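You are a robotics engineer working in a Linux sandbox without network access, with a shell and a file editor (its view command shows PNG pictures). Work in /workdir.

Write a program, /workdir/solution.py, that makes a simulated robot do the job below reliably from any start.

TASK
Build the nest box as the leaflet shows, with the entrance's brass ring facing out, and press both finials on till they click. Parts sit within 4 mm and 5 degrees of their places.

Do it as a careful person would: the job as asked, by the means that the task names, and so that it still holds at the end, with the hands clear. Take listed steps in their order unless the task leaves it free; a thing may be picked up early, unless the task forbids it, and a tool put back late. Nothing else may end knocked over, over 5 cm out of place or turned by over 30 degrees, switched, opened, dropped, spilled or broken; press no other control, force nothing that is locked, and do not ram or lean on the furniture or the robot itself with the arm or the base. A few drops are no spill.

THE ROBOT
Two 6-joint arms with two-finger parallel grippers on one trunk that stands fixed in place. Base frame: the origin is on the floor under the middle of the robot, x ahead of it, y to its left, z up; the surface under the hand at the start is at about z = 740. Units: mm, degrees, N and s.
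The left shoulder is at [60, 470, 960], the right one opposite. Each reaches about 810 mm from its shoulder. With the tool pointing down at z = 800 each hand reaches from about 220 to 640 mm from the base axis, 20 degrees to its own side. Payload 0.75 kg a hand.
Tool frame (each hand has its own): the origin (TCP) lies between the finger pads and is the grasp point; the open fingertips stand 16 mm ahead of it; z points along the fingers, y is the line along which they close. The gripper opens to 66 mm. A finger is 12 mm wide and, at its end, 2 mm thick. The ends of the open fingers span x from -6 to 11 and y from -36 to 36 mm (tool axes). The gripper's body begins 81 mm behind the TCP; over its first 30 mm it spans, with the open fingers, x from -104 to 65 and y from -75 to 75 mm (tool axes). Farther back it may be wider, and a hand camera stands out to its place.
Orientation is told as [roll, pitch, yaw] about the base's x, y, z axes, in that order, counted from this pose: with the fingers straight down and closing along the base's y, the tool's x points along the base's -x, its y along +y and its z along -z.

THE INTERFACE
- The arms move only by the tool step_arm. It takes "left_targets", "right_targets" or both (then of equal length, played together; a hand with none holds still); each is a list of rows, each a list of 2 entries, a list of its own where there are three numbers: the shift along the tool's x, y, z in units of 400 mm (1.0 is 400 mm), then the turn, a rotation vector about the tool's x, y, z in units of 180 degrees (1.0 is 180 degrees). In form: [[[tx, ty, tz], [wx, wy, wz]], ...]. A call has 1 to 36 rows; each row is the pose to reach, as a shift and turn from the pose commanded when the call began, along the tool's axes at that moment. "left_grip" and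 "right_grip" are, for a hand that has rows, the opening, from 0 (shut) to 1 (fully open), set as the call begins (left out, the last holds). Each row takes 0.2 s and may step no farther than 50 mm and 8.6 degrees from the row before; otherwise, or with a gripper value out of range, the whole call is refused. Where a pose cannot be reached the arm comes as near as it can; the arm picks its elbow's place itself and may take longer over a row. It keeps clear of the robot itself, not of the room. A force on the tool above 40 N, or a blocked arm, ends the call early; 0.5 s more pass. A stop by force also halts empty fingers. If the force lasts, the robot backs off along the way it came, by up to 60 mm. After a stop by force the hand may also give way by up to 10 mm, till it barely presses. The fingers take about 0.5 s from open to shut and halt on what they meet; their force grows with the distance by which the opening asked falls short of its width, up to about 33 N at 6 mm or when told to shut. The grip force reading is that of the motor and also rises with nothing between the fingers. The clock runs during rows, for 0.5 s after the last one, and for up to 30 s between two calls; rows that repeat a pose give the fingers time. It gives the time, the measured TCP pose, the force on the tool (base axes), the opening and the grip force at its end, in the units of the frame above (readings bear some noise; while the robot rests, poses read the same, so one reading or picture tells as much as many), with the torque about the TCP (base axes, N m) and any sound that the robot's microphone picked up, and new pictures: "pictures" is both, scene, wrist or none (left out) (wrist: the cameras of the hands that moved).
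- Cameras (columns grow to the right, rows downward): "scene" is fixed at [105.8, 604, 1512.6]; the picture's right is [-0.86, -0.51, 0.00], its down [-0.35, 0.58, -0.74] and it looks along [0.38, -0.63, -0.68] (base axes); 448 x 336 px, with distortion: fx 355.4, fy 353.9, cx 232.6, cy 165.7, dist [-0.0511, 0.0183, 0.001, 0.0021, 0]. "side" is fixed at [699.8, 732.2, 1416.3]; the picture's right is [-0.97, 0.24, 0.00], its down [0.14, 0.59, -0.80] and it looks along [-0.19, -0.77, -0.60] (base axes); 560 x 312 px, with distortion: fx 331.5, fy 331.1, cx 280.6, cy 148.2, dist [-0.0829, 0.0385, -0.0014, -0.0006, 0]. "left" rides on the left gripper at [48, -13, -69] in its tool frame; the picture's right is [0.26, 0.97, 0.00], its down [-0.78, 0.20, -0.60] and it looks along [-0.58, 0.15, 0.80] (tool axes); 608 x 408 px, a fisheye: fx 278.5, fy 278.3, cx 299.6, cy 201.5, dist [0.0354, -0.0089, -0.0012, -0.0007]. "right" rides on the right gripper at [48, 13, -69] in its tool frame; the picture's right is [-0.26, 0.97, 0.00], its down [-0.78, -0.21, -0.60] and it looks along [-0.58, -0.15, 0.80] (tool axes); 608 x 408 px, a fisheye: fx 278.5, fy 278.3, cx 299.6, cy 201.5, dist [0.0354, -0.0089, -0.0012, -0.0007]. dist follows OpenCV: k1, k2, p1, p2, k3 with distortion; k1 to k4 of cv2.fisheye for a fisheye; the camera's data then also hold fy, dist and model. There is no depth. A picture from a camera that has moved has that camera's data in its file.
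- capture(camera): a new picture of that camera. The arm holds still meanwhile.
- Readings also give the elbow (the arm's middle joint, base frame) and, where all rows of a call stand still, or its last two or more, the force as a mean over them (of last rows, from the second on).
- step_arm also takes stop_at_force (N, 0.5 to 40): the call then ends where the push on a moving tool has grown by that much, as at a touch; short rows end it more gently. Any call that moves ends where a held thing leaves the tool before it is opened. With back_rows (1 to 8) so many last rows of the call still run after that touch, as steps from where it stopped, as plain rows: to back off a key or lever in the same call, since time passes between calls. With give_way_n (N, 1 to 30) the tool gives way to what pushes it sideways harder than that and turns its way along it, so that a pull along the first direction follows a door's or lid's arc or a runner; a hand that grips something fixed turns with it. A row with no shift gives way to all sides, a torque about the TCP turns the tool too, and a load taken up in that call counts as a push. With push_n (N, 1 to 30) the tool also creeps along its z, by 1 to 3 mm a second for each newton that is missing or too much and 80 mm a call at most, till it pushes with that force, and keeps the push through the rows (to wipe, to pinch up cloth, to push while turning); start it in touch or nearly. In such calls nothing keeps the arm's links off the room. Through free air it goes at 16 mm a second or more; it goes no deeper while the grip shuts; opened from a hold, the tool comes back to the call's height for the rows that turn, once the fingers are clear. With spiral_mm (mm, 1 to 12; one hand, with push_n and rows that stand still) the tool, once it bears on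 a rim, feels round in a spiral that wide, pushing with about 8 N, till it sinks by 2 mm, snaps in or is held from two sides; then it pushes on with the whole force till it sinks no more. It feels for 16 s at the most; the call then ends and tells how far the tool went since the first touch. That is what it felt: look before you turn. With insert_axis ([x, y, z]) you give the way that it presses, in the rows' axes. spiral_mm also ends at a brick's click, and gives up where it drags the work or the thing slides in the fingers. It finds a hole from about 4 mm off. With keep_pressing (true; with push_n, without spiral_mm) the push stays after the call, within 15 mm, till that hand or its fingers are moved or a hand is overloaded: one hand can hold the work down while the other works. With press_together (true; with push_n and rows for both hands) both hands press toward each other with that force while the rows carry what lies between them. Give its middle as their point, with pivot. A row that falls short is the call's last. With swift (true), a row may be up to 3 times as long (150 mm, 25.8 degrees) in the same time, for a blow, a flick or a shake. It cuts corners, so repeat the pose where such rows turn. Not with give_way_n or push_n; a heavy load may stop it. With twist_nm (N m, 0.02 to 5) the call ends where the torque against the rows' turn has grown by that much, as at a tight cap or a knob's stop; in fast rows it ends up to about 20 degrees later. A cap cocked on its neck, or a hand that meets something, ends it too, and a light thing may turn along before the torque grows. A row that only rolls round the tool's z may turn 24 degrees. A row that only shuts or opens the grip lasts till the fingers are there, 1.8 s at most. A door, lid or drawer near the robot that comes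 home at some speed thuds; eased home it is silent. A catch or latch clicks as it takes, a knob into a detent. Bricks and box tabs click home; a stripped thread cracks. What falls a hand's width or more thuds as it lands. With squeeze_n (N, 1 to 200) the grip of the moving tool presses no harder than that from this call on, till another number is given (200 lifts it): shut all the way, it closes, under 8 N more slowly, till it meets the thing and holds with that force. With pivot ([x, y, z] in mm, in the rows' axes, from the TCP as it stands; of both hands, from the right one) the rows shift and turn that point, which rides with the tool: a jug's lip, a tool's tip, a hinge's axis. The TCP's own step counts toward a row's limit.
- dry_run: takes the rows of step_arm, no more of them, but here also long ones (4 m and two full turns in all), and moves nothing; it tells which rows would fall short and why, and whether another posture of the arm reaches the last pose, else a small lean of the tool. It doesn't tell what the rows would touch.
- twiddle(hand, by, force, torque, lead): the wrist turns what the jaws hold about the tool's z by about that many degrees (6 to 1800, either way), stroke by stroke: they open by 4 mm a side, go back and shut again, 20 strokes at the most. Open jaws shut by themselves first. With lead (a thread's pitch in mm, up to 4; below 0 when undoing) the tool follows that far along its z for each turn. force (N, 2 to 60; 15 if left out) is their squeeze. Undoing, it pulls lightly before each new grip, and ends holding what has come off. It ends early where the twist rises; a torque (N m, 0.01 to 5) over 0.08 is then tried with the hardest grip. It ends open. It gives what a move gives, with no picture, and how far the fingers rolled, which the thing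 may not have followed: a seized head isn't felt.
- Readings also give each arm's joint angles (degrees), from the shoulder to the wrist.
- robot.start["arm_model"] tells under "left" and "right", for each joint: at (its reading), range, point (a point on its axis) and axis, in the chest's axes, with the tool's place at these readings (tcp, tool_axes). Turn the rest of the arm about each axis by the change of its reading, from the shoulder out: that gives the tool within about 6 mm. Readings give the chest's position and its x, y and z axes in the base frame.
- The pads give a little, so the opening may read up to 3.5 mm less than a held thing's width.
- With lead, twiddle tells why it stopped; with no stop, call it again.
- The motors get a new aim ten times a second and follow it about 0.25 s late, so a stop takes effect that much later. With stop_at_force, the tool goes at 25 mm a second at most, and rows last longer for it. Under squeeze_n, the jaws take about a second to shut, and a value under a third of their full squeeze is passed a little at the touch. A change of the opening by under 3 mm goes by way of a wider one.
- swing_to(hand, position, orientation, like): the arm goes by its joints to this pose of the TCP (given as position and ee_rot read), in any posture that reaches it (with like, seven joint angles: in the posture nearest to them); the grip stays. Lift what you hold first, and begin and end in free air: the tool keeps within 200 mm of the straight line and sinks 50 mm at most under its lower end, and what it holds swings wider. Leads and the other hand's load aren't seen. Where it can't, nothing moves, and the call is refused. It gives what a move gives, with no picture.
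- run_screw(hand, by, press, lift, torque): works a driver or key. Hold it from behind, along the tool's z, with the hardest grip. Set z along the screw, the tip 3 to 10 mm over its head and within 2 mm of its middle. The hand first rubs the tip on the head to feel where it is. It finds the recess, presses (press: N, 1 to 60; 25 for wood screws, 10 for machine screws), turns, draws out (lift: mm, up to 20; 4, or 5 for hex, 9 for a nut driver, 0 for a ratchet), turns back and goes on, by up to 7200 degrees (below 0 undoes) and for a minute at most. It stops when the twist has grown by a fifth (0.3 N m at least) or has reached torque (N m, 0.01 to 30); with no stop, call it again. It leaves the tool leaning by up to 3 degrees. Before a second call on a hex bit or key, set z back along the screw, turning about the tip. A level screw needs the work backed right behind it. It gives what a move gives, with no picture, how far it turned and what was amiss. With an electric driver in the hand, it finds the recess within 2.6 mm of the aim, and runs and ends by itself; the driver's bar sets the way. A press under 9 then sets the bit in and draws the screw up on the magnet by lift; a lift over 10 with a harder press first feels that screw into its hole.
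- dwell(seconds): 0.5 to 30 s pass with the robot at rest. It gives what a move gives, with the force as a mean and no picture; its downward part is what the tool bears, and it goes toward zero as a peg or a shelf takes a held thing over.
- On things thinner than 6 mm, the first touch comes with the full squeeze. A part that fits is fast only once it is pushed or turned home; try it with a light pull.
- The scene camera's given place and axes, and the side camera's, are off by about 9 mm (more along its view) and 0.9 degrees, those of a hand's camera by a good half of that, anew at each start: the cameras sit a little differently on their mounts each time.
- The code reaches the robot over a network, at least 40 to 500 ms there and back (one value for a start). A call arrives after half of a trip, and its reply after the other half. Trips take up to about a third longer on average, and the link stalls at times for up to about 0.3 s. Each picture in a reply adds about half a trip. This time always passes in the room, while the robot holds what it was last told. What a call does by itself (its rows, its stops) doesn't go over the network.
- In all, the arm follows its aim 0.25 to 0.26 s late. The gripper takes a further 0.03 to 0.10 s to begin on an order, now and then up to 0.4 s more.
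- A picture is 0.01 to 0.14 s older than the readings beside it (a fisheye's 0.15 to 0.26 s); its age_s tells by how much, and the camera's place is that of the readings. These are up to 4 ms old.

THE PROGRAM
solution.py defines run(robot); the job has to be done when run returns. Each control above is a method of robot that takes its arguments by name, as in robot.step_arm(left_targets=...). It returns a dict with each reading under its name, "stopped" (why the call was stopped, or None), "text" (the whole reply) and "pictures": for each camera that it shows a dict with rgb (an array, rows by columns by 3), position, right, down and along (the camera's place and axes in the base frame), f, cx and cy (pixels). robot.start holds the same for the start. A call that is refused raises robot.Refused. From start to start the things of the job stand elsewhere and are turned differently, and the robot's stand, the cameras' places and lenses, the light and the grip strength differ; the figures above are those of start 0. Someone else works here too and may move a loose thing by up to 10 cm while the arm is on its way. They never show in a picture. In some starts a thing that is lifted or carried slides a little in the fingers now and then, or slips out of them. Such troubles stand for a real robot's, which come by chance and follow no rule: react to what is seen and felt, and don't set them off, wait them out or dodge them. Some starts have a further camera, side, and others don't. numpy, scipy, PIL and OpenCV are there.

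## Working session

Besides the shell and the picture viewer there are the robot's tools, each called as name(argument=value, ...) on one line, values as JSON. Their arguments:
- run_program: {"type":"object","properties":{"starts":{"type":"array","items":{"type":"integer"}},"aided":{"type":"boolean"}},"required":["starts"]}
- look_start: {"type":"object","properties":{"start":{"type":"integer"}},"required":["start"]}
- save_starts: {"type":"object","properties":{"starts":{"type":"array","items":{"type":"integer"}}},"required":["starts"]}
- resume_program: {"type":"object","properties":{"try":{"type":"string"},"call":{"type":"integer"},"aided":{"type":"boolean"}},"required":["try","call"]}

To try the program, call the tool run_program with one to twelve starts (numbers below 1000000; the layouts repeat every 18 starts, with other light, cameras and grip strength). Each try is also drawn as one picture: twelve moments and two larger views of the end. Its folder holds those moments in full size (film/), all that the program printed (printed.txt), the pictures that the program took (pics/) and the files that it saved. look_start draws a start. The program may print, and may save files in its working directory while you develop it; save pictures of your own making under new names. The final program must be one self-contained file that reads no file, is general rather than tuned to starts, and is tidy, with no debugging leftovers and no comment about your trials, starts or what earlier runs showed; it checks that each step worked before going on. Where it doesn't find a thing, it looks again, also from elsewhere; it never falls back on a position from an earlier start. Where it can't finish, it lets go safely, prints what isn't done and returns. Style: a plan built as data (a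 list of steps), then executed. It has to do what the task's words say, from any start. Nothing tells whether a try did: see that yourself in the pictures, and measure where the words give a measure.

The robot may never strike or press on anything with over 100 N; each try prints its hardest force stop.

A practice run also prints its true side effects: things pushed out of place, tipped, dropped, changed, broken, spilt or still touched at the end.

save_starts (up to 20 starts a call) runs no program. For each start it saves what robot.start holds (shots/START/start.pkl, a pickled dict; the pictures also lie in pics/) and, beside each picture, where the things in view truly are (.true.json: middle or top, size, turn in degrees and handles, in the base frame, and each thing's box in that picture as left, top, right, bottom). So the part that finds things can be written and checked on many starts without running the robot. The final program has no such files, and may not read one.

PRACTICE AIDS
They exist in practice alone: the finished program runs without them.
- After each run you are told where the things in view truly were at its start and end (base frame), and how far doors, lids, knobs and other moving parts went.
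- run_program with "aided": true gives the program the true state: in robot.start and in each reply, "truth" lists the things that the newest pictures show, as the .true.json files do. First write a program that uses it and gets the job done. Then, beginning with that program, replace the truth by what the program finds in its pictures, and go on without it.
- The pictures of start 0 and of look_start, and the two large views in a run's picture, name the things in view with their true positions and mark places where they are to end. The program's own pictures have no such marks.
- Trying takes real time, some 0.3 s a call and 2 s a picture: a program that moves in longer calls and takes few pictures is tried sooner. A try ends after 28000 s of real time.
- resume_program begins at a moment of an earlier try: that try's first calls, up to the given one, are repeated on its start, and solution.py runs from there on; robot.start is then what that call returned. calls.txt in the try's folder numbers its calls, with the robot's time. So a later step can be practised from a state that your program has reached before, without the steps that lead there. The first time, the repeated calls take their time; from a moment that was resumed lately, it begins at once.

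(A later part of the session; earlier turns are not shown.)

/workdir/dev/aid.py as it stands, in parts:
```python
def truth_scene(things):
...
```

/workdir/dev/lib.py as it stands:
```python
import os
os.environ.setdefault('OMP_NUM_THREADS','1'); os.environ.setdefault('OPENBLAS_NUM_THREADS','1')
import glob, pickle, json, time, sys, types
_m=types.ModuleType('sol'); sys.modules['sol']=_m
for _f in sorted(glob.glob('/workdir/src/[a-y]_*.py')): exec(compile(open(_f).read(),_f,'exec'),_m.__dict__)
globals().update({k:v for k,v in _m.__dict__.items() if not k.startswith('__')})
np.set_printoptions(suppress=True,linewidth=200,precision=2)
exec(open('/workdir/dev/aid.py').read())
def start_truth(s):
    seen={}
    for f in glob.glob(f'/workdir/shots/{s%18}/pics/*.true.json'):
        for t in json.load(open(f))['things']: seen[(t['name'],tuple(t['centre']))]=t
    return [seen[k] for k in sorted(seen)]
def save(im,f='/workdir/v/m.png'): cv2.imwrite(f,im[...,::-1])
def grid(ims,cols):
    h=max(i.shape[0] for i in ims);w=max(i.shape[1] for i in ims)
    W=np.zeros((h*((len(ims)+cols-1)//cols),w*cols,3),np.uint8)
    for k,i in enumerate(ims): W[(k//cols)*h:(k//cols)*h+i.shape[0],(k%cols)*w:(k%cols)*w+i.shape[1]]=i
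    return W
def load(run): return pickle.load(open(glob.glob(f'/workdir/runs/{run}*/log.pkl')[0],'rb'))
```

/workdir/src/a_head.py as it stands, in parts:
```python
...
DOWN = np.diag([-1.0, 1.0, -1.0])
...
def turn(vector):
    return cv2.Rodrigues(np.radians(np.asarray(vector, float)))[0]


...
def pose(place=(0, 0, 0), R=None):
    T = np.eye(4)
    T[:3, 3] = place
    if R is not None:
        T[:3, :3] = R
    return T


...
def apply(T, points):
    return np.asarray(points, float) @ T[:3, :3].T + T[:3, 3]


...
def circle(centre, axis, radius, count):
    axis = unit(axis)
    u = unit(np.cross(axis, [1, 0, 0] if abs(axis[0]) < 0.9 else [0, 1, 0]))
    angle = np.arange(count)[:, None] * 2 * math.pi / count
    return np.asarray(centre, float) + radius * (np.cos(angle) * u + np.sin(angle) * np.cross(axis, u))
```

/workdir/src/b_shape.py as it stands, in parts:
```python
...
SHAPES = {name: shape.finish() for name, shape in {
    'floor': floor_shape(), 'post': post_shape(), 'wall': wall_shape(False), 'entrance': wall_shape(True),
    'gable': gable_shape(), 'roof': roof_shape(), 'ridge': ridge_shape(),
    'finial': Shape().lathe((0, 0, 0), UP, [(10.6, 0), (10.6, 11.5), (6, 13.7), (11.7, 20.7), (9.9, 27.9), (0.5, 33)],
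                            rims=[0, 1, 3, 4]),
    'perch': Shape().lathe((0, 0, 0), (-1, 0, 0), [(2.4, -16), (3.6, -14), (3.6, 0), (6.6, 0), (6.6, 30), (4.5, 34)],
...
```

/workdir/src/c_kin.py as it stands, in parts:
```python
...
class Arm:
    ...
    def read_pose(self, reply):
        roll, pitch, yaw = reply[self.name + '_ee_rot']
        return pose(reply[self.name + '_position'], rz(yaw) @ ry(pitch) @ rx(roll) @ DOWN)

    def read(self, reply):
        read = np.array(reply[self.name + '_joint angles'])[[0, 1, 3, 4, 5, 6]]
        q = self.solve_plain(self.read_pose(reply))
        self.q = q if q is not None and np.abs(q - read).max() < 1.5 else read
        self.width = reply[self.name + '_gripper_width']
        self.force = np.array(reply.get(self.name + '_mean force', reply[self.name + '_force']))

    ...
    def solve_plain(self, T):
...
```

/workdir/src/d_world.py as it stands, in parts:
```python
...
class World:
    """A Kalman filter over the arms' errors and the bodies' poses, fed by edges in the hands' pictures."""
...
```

View /workdir/v/m.png

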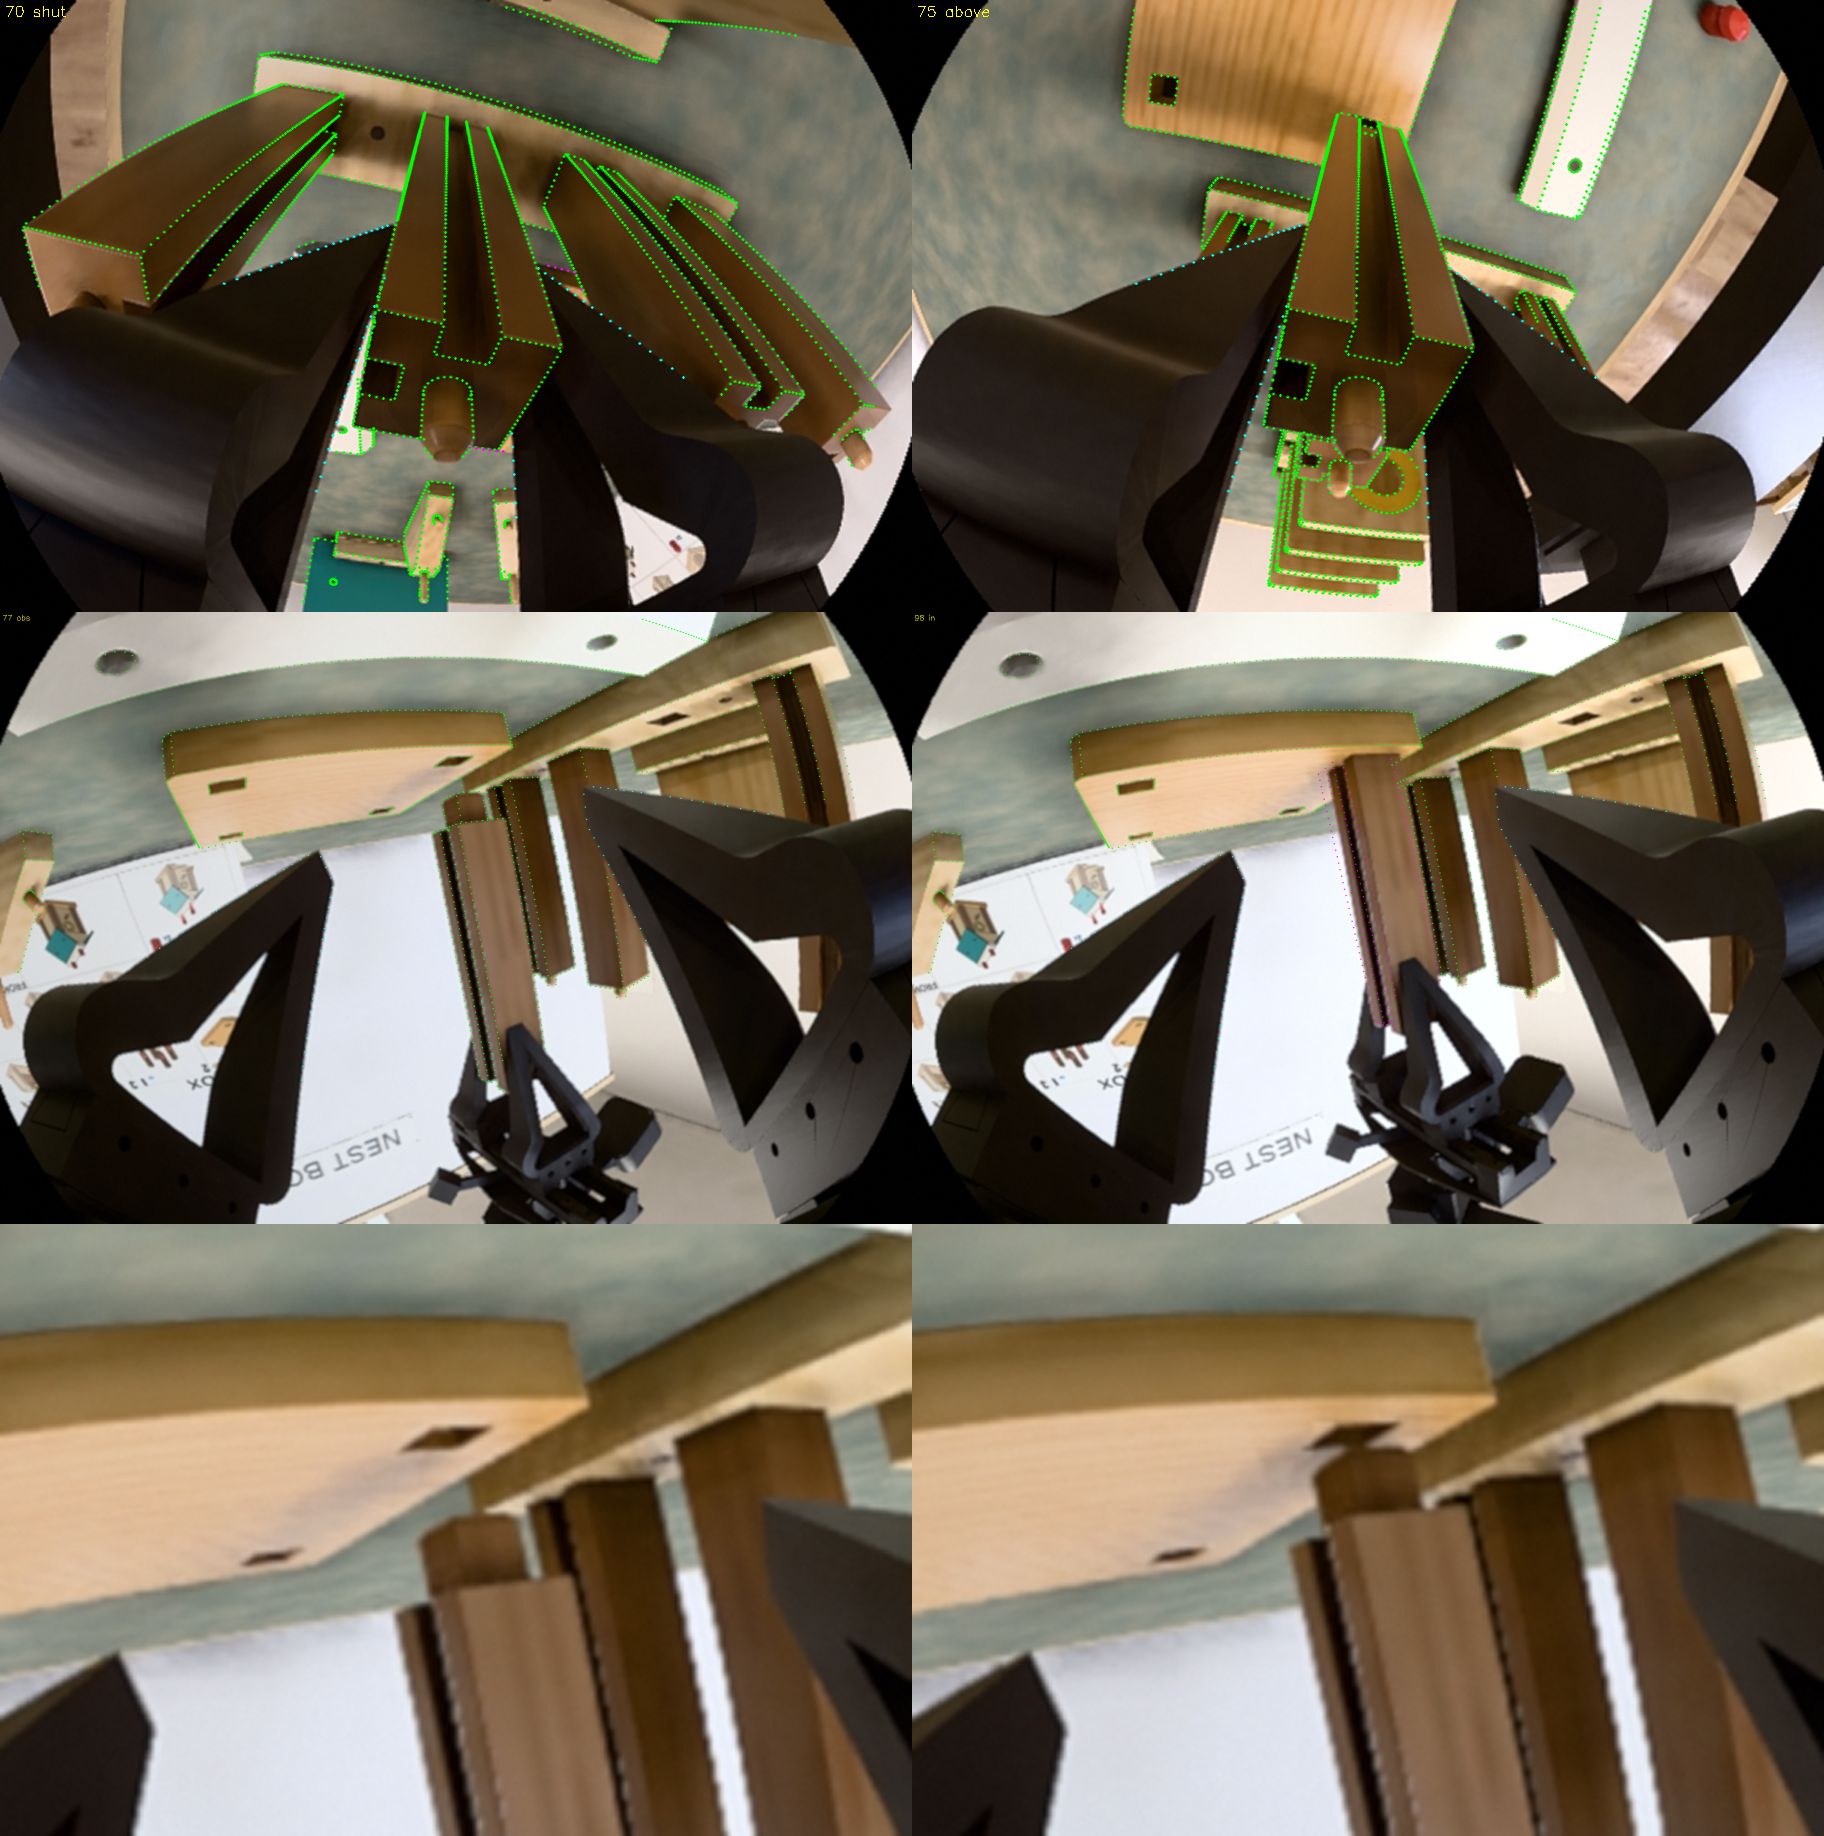

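```bash
cd /workdir/dev; cat > t2.py <<'E'
from lib import *
L=load(sys.argv[1]); w=World(L[0][2]); a=w.arms[sys.argv[2]=='right']; h=a.name
cmd=pose(a.read_pose(L[0][2])[:3,3],DOWN); qc0=a.q; q0=a.q
for i,(n,kw,r) in enumerate(L):
    if n=='step_arm' and h+'_targets' in kw:
        t,v=kw[h+'_targets'][-1]; cmd=cmd@pose(np.array(t)*400,turn(np.array(v)*180)); a.read(r); qc=a.solve_plain(cmd)
        if int(sys.argv[3])<=i<int(sys.argv[4]): print(i,len(kw[h+'_targets']),' '.join('%5.2f'%np.clip(x,-9.99,9.99) for x in qc-qc0),'|',' '.join('%5.2f'%np.clip(x,-9.99,9.99) for x in a.q-q0),'|',' '.join('%5.2f'%x for x in qc-a.q))
        qc0,q0=qc,a.q
E
python t2.py 005 left 9 50;  python t2.py 005 left 86 100
```

```text
9 28 -5.38  1.90  7.65  9.99 -9.99 -9.99 | -5.08  2.00  6.96  9.99 -9.99 -9.99 | -0.21 -0.01  0.97  0.48 -1.33 -0.57
10 1 -0.15 -2.33  0.29 -0.57 -0.03  0.00 | -0.27 -0.05  0.61  0.09 -0.55 -0.56 | -0.09 -2.29  0.65 -0.18 -0.81 -0.02
11 1  0.30 -0.34  0.05 -0.01  0.59  0.01 |  0.06 -0.59  0.21 -0.23 -0.04 -0.01 |  0.15 -2.05  0.49  0.04 -0.18 -0.00
12 1  0.10  2.21 -0.03  0.01  0.01 -0.00 |  0.03  0.06 -0.05 -0.08  0.63 -0.02 |  0.22  0.11  0.50  0.13 -0.80  0.01
13 1  0.07  0.23 -0.87 -0.01 -0.78  0.01 |  0.15  0.15 -0.13 -0.20 -0.66  0.18 |  0.14  0.19 -0.24  0.32 -0.92 -0.16
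14 1 -0.27  0.01  0.59  0.61  0.59 -0.02 |  0.00  0.01 -0.07  0.43  0.13  0.09 | -0.14  0.18  0.43  0.50 -0.46 -0.27
15 1 -0.16  0.00  0.00  0.01  0.14 -0.00 | -0.15  0.02  0.09  0.16 -0.06 -0.16 | -0.15  0.17  0.33  0.34 -0.26 -0.11
16 5  0.01  1.66  2.39  0.82 -4.45 -1.21 | -0.02  1.52  2.07  0.69 -3.74 -1.07 | -0.12  0.30  0.65  0.47 -0.97 -0.25
17 1  0.29  0.15  0.23 -0.01 -0.07  0.01 |  0.05  0.16  0.38  0.02 -0.55  0.05 |  0.11  0.30  0.50  0.45 -0.50 -0.30
18 1 -0.00 -2.22  0.13 -0.00  0.66  0.00 |  0.08 -0.05  0.13  0.52  0.67 -0.31 |  0.03 -1.87  0.50 -0.07 -0.51  0.00
19 1 -0.45 -0.01 -0.73 -0.62 -0.74  0.00 | -0.19 -0.07  0.05 -0.91 -0.44  0.38 | -0.24 -1.81 -0.28  0.22 -0.81 -0.38
20 1  0.43 -0.00 -0.13  0.59  0.00 -0.00 |  0.21 -0.04 -0.23  0.17 -0.10  0.20 | -0.01 -1.77 -0.19  0.64 -0.71 -0.58
21 1  0.00  0.01  0.71 -0.01  0.53  0.00 | -0.03  0.03 -0.08  0.08  0.30  0.01 |  0.02 -1.80  0.60  0.56 -0.48 -0.58
22 9  1.21  7.95 -9.99 -5.39  9.99  7.71 |  0.99  6.22 -9.99 -4.67  9.99  6.79 |  0.24 -0.07  0.24 -0.16 -0.73  0.34
23 1  0.16 -0.00 -0.28 -0.01 -0.00  0.00 |  0.21  0.07 -0.31 -0.16  0.09  0.28 |  0.20 -0.14  0.27 -0.01 -0.83  0.06
24 5  0.01  0.58  4.37  0.75 -4.85 -1.02 |  0.22  0.28  3.98  0.26 -4.98 -0.69 | -0.02  0.16  0.66  0.48 -0.70 -0.28
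25 1 -0.43  0.01  0.43  0.01  0.65 -0.00 | -0.23  0.05  0.60  0.25  0.29 -0.23 | -0.22  0.12  0.50  0.23 -0.35 -0.05
26 1 -0.00 -0.01 -0.83 -0.63 -0.01  0.01 | -0.10  0.13 -0.27 -0.38  0.54  0.09 | -0.12 -0.02 -0.06 -0.01 -0.89 -0.13
27 1  0.36 -0.01 -0.36  0.56 -0.69 -0.01 |  0.01  0.01 -0.43  0.38 -0.62 -0.01 |  0.23 -0.04  0.00  0.16 -0.97 -0.14
28 1 -0.00  0.01  0.73  0.00  0.78  0.00 |  0.02 -0.01 -0.03  0.06  0.48 -0.29 |  0.21 -0.01  0.76  0.11 -0.67  0.16
29 9  9.99 -9.99  9.99 -9.99 -1.14  9.99 |  9.99 -9.99  9.99 -9.99 -0.99  9.99 |  0.19 -1.89  0.62 -0.13 -0.82  0.30
30 1  0.09  0.00 -0.00  0.62  0.72 -0.01 |  0.05 -0.08  0.38  0.28 -0.10  0.05 |  0.23 -1.81  0.24  0.21 -0.01  0.24
31 5  0.01  3.25  3.15 -0.82 -4.75  0.75 |  0.17  1.07  2.57 -0.44 -3.66  1.05 |  0.06  0.37  0.82 -0.16 -1.09 -0.06
32 1 -0.36  0.19  0.36  0.01 -0.31 -0.01 | -0.26  0.17  0.72  0.01 -0.82 -0.30 | -0.04  0.39  0.46 -0.17 -0.58  0.23
33 1  0.35 -2.26  0.02 -0.01  0.61  0.01 |  0.25  0.12  0.09 -0.25  0.59  0.30 |  0.06 -1.99  0.40  0.07 -0.56 -0.06
34 1 -0.00 -0.22 -0.79  0.01 -0.73 -0.00 |  0.07 -0.15 -0.30  0.17 -0.30 -0.27 | -0.01 -2.06 -0.09 -0.08 -1.00  0.21
35 1 -0.40  0.01  0.60  0.01  0.00 -0.01 | -0.18 -0.16  0.17 -0.12 -0.64  0.28 | -0.24 -1.90  0.34  0.05 -0.36 -0.08
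36 1  0.00  0.00  0.22  0.54  0.76  0.00 | -0.11 -0.01 -0.02  0.19  0.98 -0.03 | -0.13 -1.88  0.58  0.41 -0.58 -0.05
37 1  0.35  2.24 -0.76 -0.01 -0.71  0.01 |  0.02  0.16 -0.19  0.16 -0.27 -0.26 |  0.19  0.20  0.01  0.23 -1.02  0.21
38 6 -9.99  5.84 -8.53  4.12  4.93 -9.56 | -9.99  5.76 -8.26  4.39  4.40 -9.29 | -0.04  0.28 -0.26 -0.03 -0.48 -0.06
39 1  0.00 -0.00 -0.21 -0.87  0.00  0.01 | -0.01  0.09 -0.32 -0.87  0.07  0.01 | -0.03  0.18 -0.15 -0.03 -0.55 -0.05
40 1  0.35 -0.00 -0.00  0.65  0.00 -0.01 |  0.04 -0.01 -0.02  0.56 -0.05 -0.23 |  0.28  0.19 -0.14  0.06 -0.50  0.18
41 1 -0.00  0.01  0.61 -0.63  0.01  0.01 |  0.01 -0.01  0.04 -0.08 -0.00 -0.04 |  0.27  0.21  0.43 -0.50 -0.49  0.23
42 1 -0.00  0.00  0.00 -0.15  0.00  0.00 |  0.02  0.07 -0.07 -0.23  0.07 -0.16 |  0.25  0.14  0.50 -0.41 -0.56  0.39
43 5  0.00  1.34  2.73 -0.22 -4.56  0.73 |  0.23  1.19  2.49 -0.65 -4.17  1.14 |  0.02  0.30  0.74  0.01 -0.96 -0.02
44 1  0.00  0.06  0.43 -0.00  0.00 -0.00 | -0.02  0.22  0.31  0.02 -0.12  0.02 |  0.04  0.14  0.86 -0.01 -0.84 -0.04
45 1 -0.01 -2.26  0.15  0.01  0.60 -0.00 |  0.01 -0.06  0.33 -0.20  0.11  0.05 |  0.02 -2.06  0.68  0.20 -0.36 -0.09
46 1  0.04 -0.12 -0.73  0.49 -0.00 -0.00 |  0.03 -0.04  0.00  0.47  0.22  0.05 |  0.03 -2.14 -0.05  0.22 -0.58 -0.15
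47 1 -0.41 -0.00 -0.35  0.02 -0.56 -0.01 | -0.24 -0.01 -0.30  0.35 -0.22 -0.34 | -0.14 -2.13 -0.10 -0.10 -0.92  0.19
48 1 -0.00  0.00  0.00 -0.65  0.00  0.01 | -0.10  0.03 -0.25 -0.34  0.00 -0.11 | -0.04 -2.16  0.15 -0.41 -0.92  0.31
49 1  0.40  0.01  0.73 -0.01  0.65  0.01 |  0.27 -0.15  0.49 -0.45  0.01  0.44 |  0.08 -2.00  0.39  0.02 -0.28 -0.12
86 1 -0.31  0.01  0.75  0.01  0.00 -0.00 | -0.08 -0.01  0.43  0.08 -0.48  0.01 | -0.21 -0.12  0.69  0.05 -0.57  0.04
87 1  0.33  0.22  0.35 -0.64 -0.34  0.87 | -0.02 -0.03  0.51 -0.10 -0.40  0.52 |  0.14  0.13  0.53 -0.49 -0.51  0.39
90 1  0.09  0.50  0.18 -0.09 -0.57 -0.01 |  0.15  0.46  0.15 -0.17 -0.49  0.22 |  0.07  0.16  0.56 -0.40 -0.60  0.17
91 1 -0.24  0.25  0.36  0.44 -0.61 -0.30 |  0.00  0.21  0.31 -0.01 -0.52  0.02 | -0.17  0.21  0.61  0.05 -0.69 -0.15
92 1 -0.00  0.26  0.35 -0.00 -0.61  0.00 | -0.05  0.24  0.32  0.08 -0.63 -0.05 | -0.12  0.23  0.64 -0.03 -0.67 -0.10
93 1 -0.00  0.27  0.34 -0.00 -0.60  0.00 |  0.01  0.26  0.39 -0.01 -0.65  0.03 | -0.12  0.23  0.58 -0.02 -0.62 -0.12
94 1  0.00  0.21  0.24 -0.00 -0.45  0.00 |  0.05  0.25  0.20 -0.09 -0.39  0.09 | -0.17  0.19  0.63  0.06 -0.68 -0.21
95 1 -0.00  0.28  0.31 -0.00 -0.60  0.00 | -0.05  0.08  0.13  0.08 -0.27 -0.16 | -0.12  0.39  0.81 -0.02 -1.01 -0.04
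96 1 -0.00  0.29  0.30 -0.00 -0.59  0.00 |  0.08 -0.05  0.08 -0.10 -0.46  0.13 | -0.21  0.73  1.04  0.08 -1.14 -0.17
97 1 -0.00  0.45  0.43 -0.00 -0.88  0.00 | -0.02  0.04  0.26  0.36 -0.83 -0.12 | -0.19  1.14  1.21 -0.29 -1.18 -0.05
99 7  2.06 -6.89  5.94  0.15 -2.17  2.22 |  1.61 -3.46  6.01 -0.36 -2.42  2.42 |  0.27 -2.29  1.14  0.23 -0.93 -0.25
```

```bash
cd /workdir/dev; cat >> lib.py <<'E'
COL=dict(floor=(230,160,70),post=(120,70,30),wall=(220,200,120),entrance=(255,220,0),gable=(240,220,170),roof=(0,160,160),ridge=(255,255,255),finial=(255,0,0),perch=(150,70,30))
def topdown(things,text='',s=.4,extra=()):
    im=np.full((int(660*s),int(1250*s),3),(70,100,90),np.uint8)
    px=lambda P:np.c_[(625-P[:,1])*s,(830-P[:,0])*s].round().astype(np.int32)
    for y in (470,-470): cv2.circle(im,tuple(px(np.array([[60,y]]))[0].tolist()),int(590*s),(100,130,160),1)
    for k,T in sorted(things,key=lambda t:'rack' not in t[0]):
        cv2.fillConvexPoly(im,cv2.convexHull(px(apply(T,SHAPES[k].corners))),COL.get(k,(170,150,110)))
    for P in extra: cv2.polylines(im,[cv2.convexHull(px(P))],True,(255,0,255),1)
    cv2.putText(im,text,(4,16),0,.5,(255,255,0),1); im[-1]=0; im[:,-1]=0
    return im
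E
python - <<'E'
from lib import *
ims=[]
for s in range(18):
    sc=truth_scene(start_truth(s)); r=[T for k,T in sc if k=='post rack']
    e=[np.array([[r[0][0,3]-225,y,0] for y in (-600,600)])] if r else []
    ims.append(topdown(sc,str(s),.45,e))
save(grid(ims,3))
E
```

```text
(no output)
```

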